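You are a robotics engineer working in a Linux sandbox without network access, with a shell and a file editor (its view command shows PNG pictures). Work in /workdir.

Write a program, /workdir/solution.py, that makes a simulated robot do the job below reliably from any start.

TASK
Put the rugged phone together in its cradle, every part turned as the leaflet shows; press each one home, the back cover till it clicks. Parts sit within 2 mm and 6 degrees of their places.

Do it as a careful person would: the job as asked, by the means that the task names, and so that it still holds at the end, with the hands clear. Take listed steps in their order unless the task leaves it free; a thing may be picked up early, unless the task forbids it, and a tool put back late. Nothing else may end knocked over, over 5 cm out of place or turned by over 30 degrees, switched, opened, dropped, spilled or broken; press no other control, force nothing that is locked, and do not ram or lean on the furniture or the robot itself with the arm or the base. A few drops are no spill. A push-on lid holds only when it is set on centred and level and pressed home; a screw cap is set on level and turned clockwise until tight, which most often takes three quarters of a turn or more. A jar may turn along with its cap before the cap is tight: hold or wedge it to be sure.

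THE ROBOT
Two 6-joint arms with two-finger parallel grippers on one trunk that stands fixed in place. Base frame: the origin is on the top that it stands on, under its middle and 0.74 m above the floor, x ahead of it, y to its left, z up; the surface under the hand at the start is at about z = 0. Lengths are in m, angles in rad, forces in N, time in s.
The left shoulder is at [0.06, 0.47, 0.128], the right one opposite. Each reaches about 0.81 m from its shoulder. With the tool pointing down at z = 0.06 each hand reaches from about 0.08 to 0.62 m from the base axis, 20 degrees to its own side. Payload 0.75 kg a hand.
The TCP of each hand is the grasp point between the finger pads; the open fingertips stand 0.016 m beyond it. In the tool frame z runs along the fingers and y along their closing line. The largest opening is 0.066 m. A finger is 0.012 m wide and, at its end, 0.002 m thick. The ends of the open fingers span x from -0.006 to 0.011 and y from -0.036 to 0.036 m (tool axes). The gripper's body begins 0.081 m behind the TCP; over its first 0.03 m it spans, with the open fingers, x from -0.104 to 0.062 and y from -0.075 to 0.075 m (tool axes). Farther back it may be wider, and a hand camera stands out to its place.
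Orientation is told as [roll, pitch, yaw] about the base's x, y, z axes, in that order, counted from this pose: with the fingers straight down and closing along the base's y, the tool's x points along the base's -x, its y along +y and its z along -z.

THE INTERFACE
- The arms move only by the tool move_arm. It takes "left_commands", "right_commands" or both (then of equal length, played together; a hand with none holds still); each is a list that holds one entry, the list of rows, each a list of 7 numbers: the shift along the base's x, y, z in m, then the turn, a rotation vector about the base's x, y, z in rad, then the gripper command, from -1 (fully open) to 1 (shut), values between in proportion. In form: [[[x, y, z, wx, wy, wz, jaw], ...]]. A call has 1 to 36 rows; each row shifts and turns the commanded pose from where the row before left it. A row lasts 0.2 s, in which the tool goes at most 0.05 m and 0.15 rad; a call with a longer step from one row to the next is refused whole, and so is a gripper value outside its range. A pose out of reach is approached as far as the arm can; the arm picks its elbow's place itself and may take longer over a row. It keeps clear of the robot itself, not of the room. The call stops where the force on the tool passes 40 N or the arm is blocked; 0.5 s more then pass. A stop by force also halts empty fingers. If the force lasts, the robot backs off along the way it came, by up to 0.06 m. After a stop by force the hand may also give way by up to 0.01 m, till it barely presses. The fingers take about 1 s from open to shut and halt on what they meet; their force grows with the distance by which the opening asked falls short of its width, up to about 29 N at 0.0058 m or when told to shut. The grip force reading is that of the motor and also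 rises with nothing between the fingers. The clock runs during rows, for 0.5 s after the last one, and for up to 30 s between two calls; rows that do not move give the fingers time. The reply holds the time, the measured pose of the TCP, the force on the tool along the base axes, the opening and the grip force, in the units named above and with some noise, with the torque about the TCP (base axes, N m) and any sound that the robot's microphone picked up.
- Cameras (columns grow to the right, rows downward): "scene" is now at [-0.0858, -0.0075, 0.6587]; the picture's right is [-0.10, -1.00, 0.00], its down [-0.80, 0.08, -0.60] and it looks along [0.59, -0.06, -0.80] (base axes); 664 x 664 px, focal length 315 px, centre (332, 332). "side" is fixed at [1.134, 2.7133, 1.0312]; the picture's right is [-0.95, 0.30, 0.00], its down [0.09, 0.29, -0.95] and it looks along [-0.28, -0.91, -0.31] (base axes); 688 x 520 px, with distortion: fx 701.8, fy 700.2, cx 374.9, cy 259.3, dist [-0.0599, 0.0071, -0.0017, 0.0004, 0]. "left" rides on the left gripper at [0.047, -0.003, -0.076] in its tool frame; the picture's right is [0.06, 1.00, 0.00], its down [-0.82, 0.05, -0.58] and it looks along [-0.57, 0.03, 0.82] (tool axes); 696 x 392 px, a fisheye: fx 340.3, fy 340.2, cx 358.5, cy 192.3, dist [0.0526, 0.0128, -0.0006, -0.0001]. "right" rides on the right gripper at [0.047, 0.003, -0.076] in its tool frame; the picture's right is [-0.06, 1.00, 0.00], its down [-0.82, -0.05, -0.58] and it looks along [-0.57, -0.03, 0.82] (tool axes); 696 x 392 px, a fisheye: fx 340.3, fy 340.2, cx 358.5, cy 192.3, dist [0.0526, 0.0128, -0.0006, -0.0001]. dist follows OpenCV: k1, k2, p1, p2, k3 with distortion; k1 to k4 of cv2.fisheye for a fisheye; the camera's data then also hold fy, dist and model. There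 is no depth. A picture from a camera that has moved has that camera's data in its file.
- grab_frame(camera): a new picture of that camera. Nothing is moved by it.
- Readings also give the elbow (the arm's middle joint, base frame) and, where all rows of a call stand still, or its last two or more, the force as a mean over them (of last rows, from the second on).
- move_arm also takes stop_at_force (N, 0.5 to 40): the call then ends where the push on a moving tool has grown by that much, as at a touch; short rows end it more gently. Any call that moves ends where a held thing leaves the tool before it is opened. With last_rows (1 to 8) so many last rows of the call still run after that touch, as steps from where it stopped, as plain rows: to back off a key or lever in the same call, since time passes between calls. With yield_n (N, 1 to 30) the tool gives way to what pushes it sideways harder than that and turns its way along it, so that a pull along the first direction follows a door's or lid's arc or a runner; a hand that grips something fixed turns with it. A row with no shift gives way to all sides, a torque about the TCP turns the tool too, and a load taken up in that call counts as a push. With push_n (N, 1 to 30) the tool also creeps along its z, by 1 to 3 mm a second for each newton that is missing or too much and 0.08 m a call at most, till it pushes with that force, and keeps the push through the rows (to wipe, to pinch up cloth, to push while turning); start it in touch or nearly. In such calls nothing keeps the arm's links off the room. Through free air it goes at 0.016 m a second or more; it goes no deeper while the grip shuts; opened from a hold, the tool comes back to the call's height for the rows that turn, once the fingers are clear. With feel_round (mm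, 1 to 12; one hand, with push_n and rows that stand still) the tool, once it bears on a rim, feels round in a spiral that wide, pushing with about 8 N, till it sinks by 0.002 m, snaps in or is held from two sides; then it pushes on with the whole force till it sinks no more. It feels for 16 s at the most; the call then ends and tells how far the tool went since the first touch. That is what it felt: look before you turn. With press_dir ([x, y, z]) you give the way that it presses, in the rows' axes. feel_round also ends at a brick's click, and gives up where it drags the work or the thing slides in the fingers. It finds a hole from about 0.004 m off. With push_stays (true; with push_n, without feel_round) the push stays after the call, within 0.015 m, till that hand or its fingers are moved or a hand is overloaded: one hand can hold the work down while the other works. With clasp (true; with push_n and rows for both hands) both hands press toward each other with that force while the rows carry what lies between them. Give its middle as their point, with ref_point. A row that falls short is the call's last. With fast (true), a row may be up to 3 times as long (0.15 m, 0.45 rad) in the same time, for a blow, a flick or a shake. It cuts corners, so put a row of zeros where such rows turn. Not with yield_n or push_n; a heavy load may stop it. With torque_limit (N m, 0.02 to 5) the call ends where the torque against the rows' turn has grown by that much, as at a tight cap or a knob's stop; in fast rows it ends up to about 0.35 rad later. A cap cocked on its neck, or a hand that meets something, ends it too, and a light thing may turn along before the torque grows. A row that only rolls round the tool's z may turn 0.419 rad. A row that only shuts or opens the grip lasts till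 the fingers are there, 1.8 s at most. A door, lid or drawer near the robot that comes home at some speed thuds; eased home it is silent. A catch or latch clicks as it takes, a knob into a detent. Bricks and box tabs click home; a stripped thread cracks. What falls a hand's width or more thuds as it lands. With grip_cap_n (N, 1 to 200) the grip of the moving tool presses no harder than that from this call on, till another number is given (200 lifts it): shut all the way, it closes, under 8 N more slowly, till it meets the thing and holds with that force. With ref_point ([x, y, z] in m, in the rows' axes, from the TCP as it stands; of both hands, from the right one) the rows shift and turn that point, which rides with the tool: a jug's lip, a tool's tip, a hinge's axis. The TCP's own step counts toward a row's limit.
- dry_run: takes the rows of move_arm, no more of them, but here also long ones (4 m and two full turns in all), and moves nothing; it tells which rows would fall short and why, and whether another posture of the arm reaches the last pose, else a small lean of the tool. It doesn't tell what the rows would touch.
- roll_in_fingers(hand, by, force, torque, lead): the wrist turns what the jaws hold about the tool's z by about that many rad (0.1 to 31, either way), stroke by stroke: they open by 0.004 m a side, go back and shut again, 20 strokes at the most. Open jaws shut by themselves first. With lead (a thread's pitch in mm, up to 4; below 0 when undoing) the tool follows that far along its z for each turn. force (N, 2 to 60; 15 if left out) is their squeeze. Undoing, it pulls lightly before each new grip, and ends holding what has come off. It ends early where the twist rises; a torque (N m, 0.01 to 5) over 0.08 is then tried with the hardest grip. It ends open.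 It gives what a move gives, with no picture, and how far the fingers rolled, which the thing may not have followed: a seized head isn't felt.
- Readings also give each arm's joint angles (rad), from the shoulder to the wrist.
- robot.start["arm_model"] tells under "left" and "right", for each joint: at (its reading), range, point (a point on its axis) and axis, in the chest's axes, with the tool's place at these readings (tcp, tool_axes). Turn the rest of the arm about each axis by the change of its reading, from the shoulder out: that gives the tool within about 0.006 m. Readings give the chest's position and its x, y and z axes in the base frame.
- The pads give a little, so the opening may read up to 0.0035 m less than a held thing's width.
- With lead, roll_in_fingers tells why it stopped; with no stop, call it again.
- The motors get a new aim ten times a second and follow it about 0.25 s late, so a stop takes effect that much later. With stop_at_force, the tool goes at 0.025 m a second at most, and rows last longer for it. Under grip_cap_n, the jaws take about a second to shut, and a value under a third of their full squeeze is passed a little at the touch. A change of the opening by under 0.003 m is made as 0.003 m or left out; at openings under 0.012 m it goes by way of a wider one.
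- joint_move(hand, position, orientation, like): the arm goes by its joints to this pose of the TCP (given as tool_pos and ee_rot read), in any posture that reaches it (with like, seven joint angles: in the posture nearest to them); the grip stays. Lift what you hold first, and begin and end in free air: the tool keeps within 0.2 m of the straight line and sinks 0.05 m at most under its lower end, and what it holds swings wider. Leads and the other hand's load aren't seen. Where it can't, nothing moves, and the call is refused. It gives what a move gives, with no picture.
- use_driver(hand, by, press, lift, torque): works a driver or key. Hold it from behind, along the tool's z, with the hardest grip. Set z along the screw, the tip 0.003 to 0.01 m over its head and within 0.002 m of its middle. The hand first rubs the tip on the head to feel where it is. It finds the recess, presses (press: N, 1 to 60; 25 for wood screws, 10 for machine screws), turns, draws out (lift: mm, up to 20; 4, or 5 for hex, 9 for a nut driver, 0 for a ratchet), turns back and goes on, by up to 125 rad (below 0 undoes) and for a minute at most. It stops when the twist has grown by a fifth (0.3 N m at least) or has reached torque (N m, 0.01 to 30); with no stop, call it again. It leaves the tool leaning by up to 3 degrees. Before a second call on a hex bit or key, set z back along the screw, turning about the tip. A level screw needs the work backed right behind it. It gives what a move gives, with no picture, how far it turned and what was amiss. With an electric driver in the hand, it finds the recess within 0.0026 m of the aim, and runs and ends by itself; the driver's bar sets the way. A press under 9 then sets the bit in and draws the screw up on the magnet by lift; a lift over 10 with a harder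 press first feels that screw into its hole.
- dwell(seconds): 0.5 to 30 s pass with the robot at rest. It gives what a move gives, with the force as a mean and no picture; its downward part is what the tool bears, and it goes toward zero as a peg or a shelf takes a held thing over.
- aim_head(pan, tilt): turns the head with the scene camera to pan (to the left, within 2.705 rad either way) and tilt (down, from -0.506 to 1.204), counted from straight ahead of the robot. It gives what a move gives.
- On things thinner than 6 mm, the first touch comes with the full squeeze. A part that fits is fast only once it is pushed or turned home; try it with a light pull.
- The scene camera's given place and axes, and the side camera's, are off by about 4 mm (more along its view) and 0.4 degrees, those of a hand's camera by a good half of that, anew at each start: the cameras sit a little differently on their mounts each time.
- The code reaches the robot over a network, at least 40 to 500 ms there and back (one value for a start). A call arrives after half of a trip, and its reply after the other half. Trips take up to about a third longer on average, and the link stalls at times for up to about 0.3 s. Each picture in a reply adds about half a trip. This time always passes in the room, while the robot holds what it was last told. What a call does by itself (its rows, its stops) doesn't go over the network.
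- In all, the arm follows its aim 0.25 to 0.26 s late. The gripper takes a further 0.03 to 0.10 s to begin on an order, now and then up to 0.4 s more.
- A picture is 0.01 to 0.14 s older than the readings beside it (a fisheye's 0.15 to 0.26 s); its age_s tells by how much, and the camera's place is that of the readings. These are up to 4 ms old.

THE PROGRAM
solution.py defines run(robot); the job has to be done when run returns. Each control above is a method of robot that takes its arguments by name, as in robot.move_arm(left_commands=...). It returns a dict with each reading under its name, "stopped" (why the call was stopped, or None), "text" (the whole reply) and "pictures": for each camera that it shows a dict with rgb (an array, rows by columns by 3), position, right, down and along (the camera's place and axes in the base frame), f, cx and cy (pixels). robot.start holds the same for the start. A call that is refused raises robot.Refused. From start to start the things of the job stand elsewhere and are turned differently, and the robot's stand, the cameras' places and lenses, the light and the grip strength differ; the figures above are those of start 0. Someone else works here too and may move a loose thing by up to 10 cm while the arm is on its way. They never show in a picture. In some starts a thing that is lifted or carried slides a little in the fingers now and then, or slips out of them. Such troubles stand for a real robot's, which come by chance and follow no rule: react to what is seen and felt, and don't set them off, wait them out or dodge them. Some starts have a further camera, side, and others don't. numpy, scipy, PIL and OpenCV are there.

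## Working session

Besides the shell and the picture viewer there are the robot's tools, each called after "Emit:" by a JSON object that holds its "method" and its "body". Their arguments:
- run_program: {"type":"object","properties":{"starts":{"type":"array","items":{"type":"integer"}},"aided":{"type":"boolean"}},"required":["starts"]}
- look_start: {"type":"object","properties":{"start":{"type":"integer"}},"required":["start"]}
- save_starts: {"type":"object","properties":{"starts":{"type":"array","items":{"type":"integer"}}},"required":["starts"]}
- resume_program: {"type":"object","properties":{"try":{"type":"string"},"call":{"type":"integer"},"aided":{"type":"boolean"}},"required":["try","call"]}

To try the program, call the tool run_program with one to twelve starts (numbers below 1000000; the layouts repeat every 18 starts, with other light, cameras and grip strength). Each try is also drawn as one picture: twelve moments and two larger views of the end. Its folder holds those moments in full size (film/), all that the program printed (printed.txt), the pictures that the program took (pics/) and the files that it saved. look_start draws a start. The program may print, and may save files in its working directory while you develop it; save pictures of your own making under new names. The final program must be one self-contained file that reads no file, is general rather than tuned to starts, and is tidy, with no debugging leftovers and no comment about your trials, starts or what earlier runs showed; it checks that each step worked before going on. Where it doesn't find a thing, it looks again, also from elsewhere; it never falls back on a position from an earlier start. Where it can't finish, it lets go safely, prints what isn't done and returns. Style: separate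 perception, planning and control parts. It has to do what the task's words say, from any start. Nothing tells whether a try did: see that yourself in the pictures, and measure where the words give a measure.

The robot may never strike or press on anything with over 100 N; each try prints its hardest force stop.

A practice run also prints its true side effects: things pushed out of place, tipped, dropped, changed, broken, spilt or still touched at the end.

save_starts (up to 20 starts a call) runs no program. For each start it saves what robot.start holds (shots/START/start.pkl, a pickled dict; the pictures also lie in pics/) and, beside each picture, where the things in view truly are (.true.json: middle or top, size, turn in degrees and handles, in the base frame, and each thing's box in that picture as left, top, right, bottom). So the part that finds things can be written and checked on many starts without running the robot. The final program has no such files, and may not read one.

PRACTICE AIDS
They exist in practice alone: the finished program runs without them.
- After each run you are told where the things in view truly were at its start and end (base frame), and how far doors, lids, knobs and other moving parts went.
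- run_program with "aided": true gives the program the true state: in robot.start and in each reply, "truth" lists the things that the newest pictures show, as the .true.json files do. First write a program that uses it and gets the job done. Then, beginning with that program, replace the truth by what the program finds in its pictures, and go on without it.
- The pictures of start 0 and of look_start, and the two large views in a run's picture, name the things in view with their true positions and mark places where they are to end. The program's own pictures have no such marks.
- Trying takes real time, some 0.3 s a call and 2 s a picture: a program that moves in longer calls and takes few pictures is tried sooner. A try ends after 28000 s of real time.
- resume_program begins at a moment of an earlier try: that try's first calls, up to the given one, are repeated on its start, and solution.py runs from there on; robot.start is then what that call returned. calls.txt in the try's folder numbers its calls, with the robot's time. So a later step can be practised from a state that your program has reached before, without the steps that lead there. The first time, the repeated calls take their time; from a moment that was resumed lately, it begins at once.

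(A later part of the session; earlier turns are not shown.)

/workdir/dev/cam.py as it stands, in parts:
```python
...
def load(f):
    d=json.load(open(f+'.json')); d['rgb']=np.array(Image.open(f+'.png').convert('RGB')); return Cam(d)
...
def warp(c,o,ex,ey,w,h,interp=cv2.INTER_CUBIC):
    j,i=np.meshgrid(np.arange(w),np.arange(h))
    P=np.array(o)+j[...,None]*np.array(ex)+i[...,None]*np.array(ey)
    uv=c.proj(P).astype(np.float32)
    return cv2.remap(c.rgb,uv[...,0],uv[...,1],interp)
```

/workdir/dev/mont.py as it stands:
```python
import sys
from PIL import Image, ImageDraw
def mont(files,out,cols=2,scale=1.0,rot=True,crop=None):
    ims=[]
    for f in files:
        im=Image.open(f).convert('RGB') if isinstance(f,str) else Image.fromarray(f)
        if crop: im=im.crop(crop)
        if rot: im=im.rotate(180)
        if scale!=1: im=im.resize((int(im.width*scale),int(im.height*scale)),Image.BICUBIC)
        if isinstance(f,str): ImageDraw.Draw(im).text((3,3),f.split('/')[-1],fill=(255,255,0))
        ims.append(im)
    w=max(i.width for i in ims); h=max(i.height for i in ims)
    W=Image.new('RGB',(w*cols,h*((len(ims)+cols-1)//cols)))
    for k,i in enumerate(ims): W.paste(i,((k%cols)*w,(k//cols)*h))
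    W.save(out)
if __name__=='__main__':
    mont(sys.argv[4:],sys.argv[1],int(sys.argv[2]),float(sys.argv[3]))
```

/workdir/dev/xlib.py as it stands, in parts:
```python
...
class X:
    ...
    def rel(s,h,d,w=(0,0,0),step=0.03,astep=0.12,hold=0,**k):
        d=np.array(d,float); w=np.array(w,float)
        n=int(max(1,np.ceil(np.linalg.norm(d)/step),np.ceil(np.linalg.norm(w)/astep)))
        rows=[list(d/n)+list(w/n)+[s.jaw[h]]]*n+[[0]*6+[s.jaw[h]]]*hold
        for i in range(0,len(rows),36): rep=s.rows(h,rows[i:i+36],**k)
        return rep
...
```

View /workdir/pics/a.png

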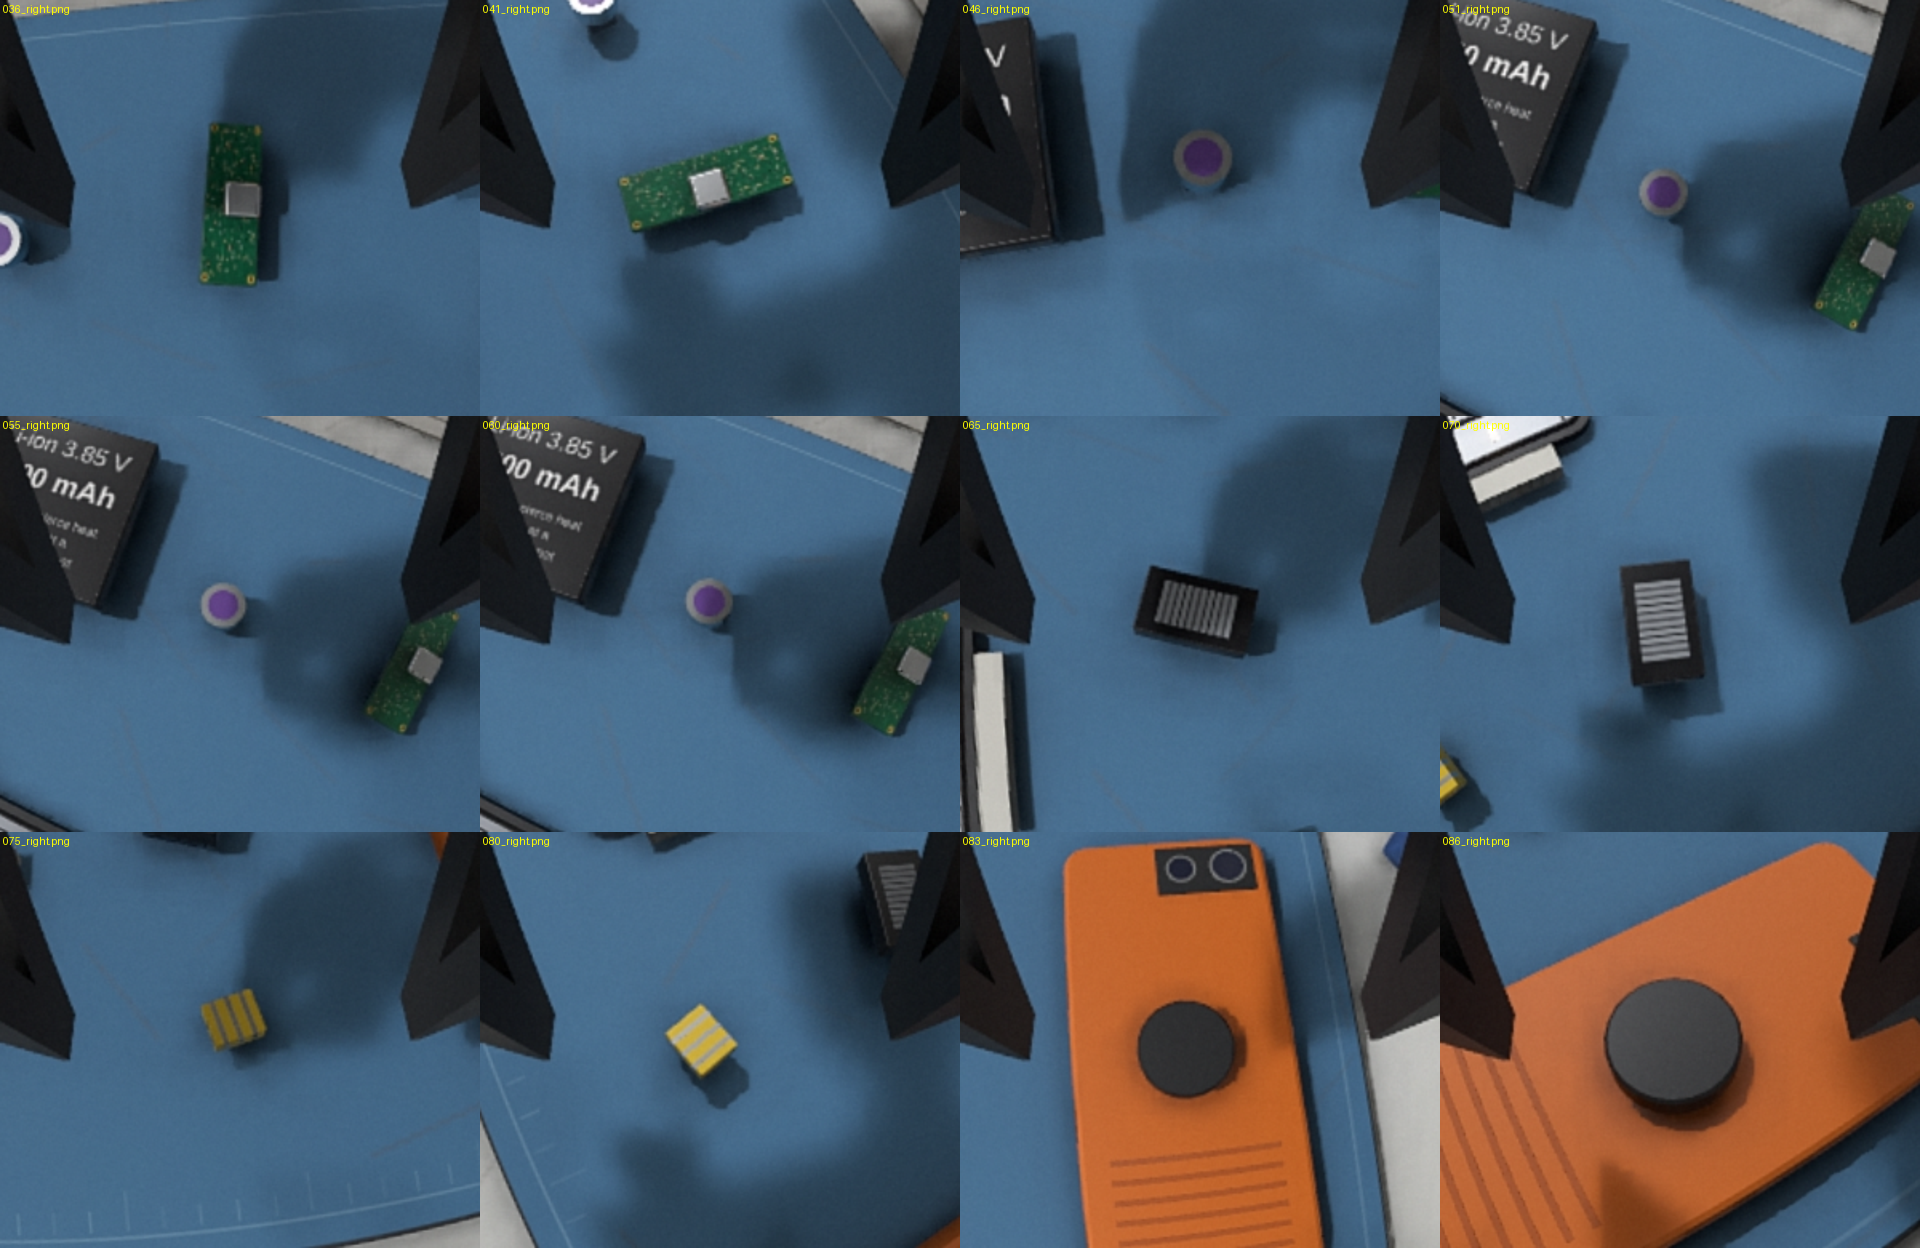

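View /workdir/pics/b.png

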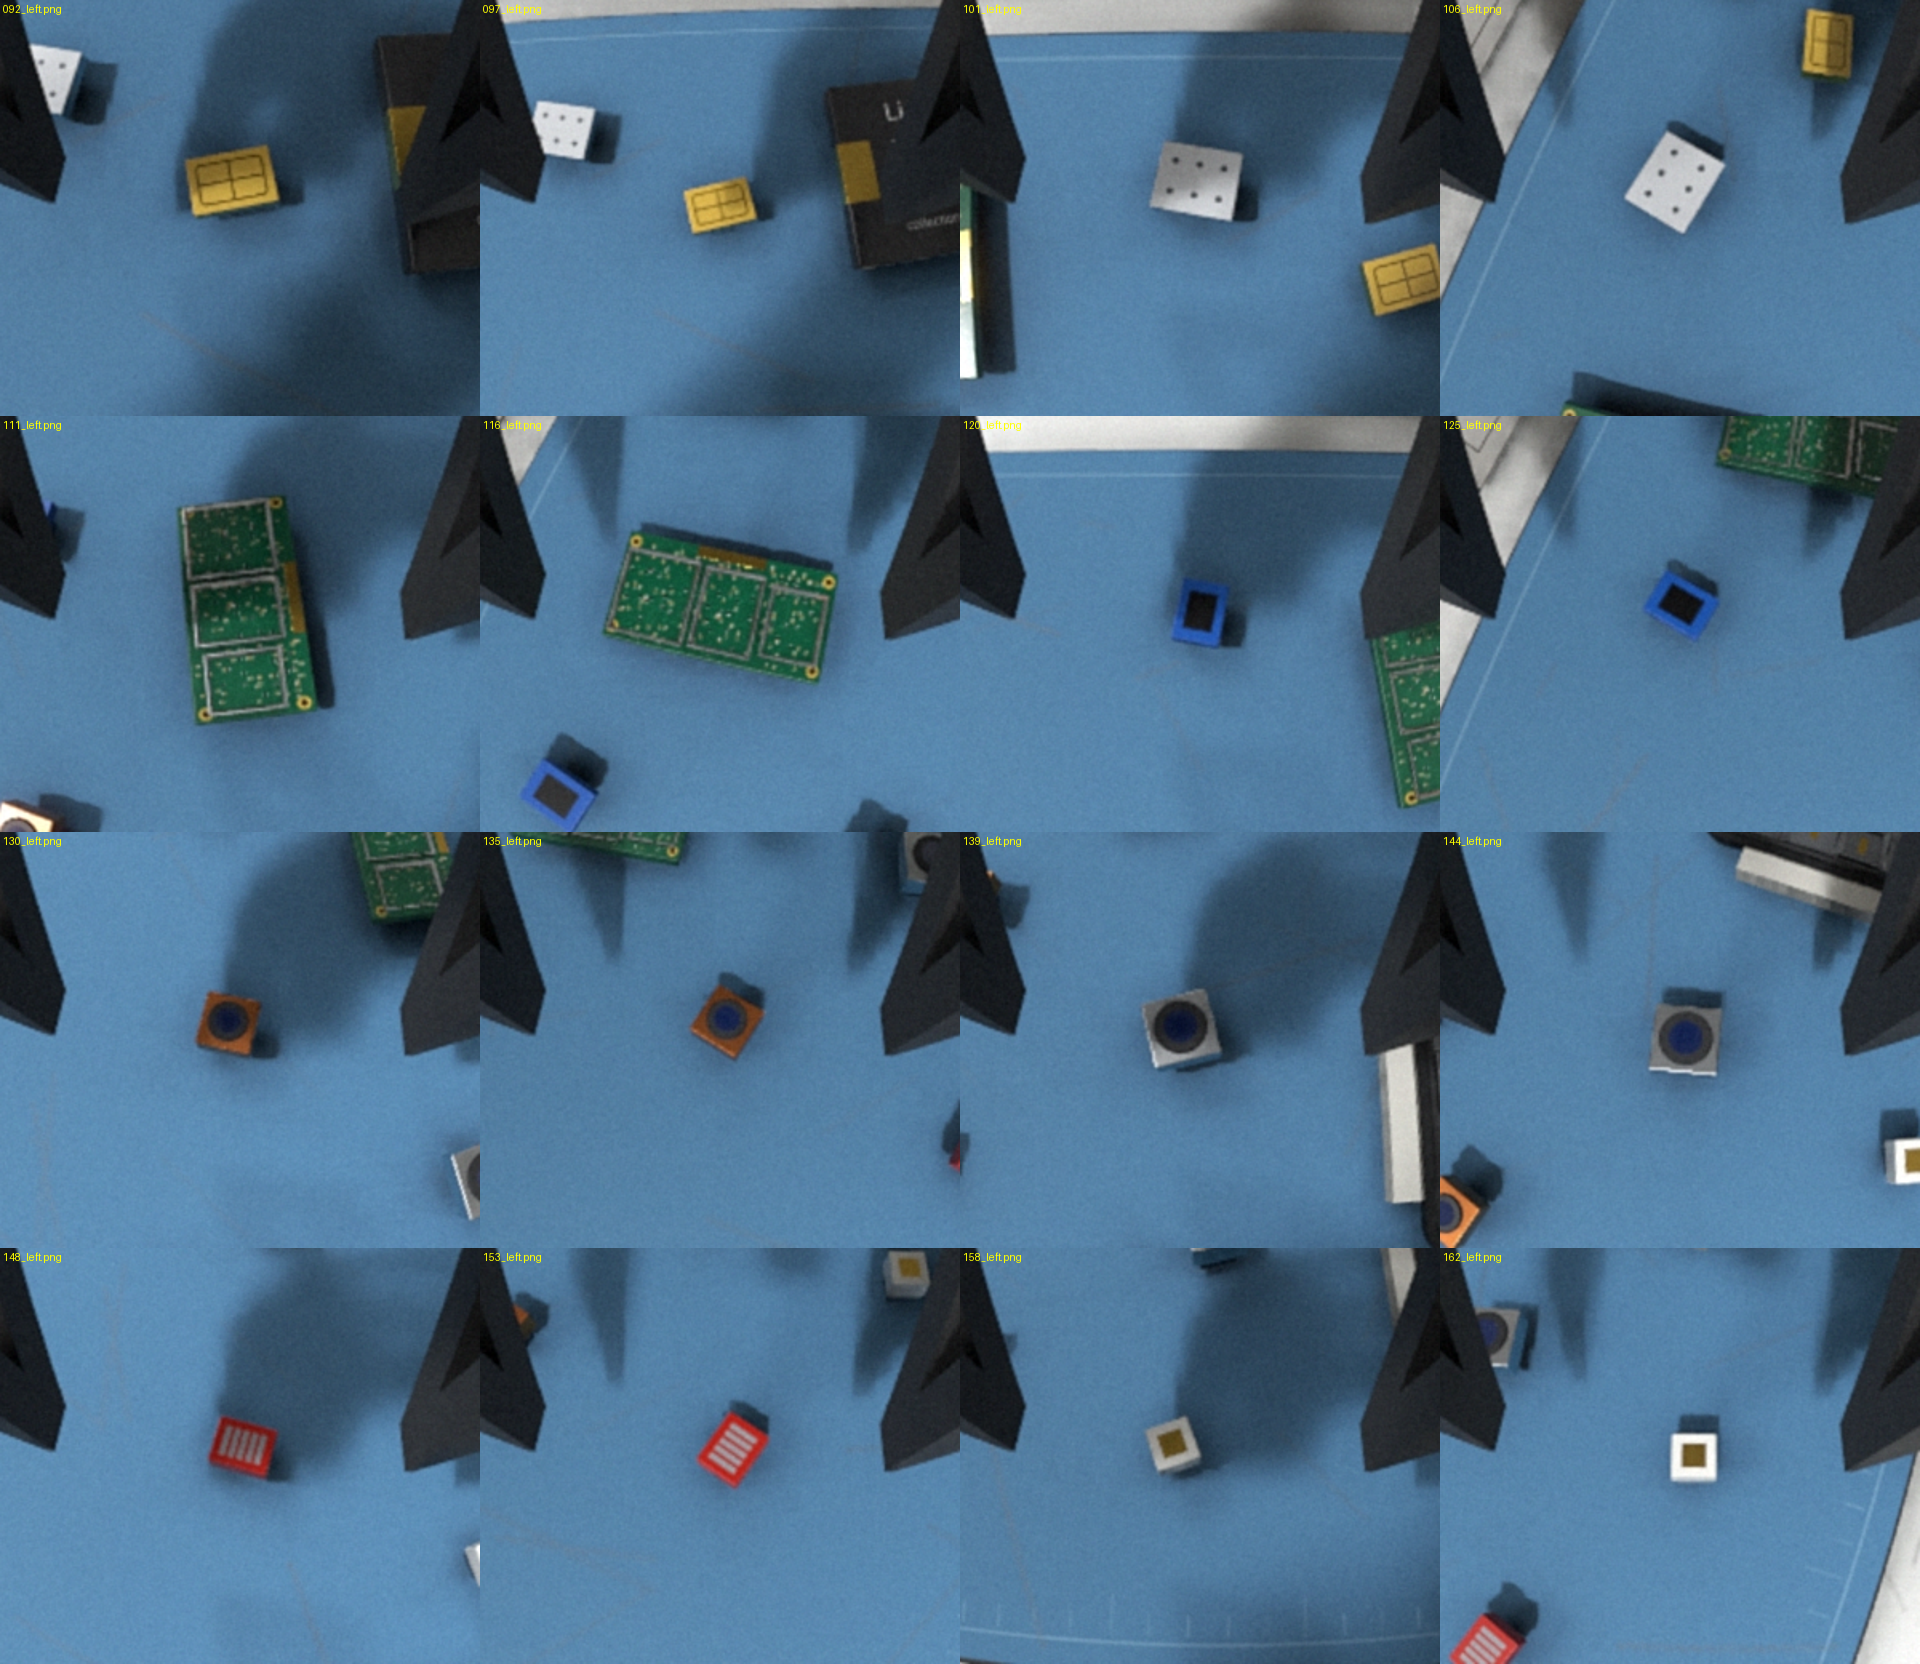

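View /workdir/pics/c.png

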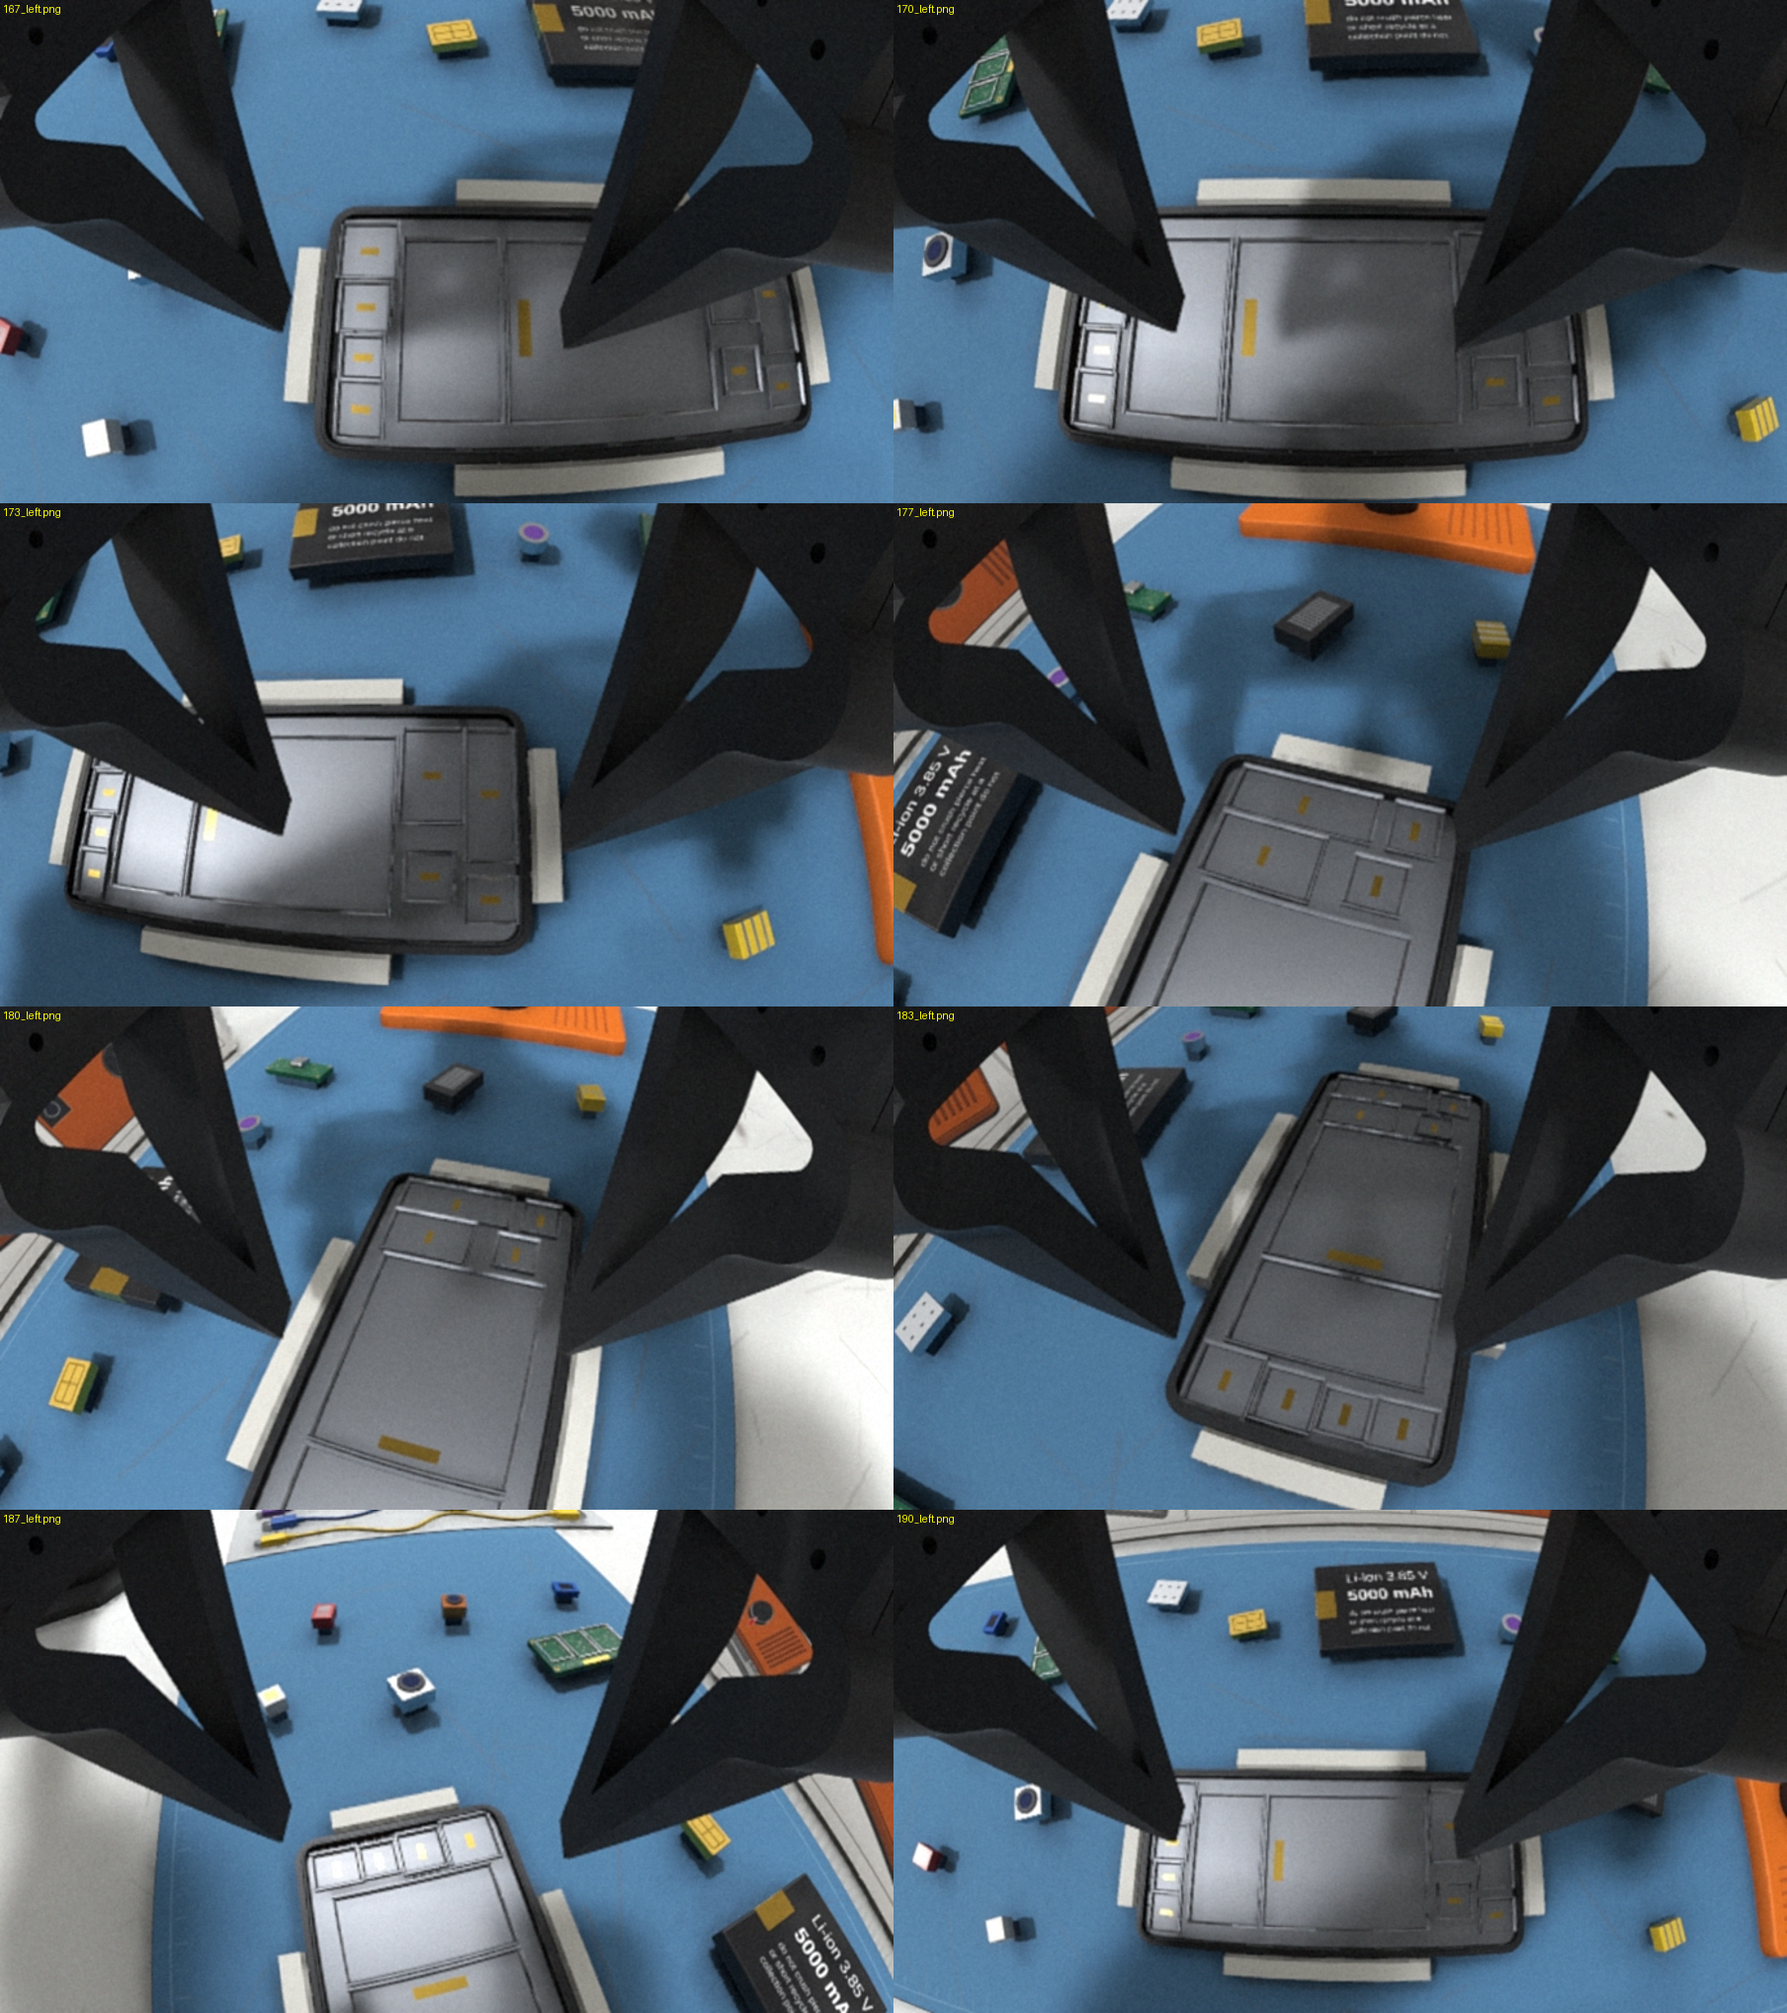

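```bash
cd /workdir/dev
python3 -c "
from cam import *
from mont import mont
P='/workdir/runs/004_start0/pics/'
ims=[]
for n in ['190','170']:
    c=load(P+n+'_left')
    im=warp(c,[0.31+0.065,0.02+0.11,0.014],[0,-0.000125,0],[-0.000125,0,0],1760,1040)
    for k in range(-10,11):
        cv2.line(im,(880+k*80,0),(880+k*80,12),(255,0,0),1); cv2.line(im,(0,520+k*80),(12,520+k*80),(255,0,0),1)
    ims.append(im)
mont(ims,'/workdir/pics/a.png',1,1,rot=False)
"
```

```text
(no output)
```

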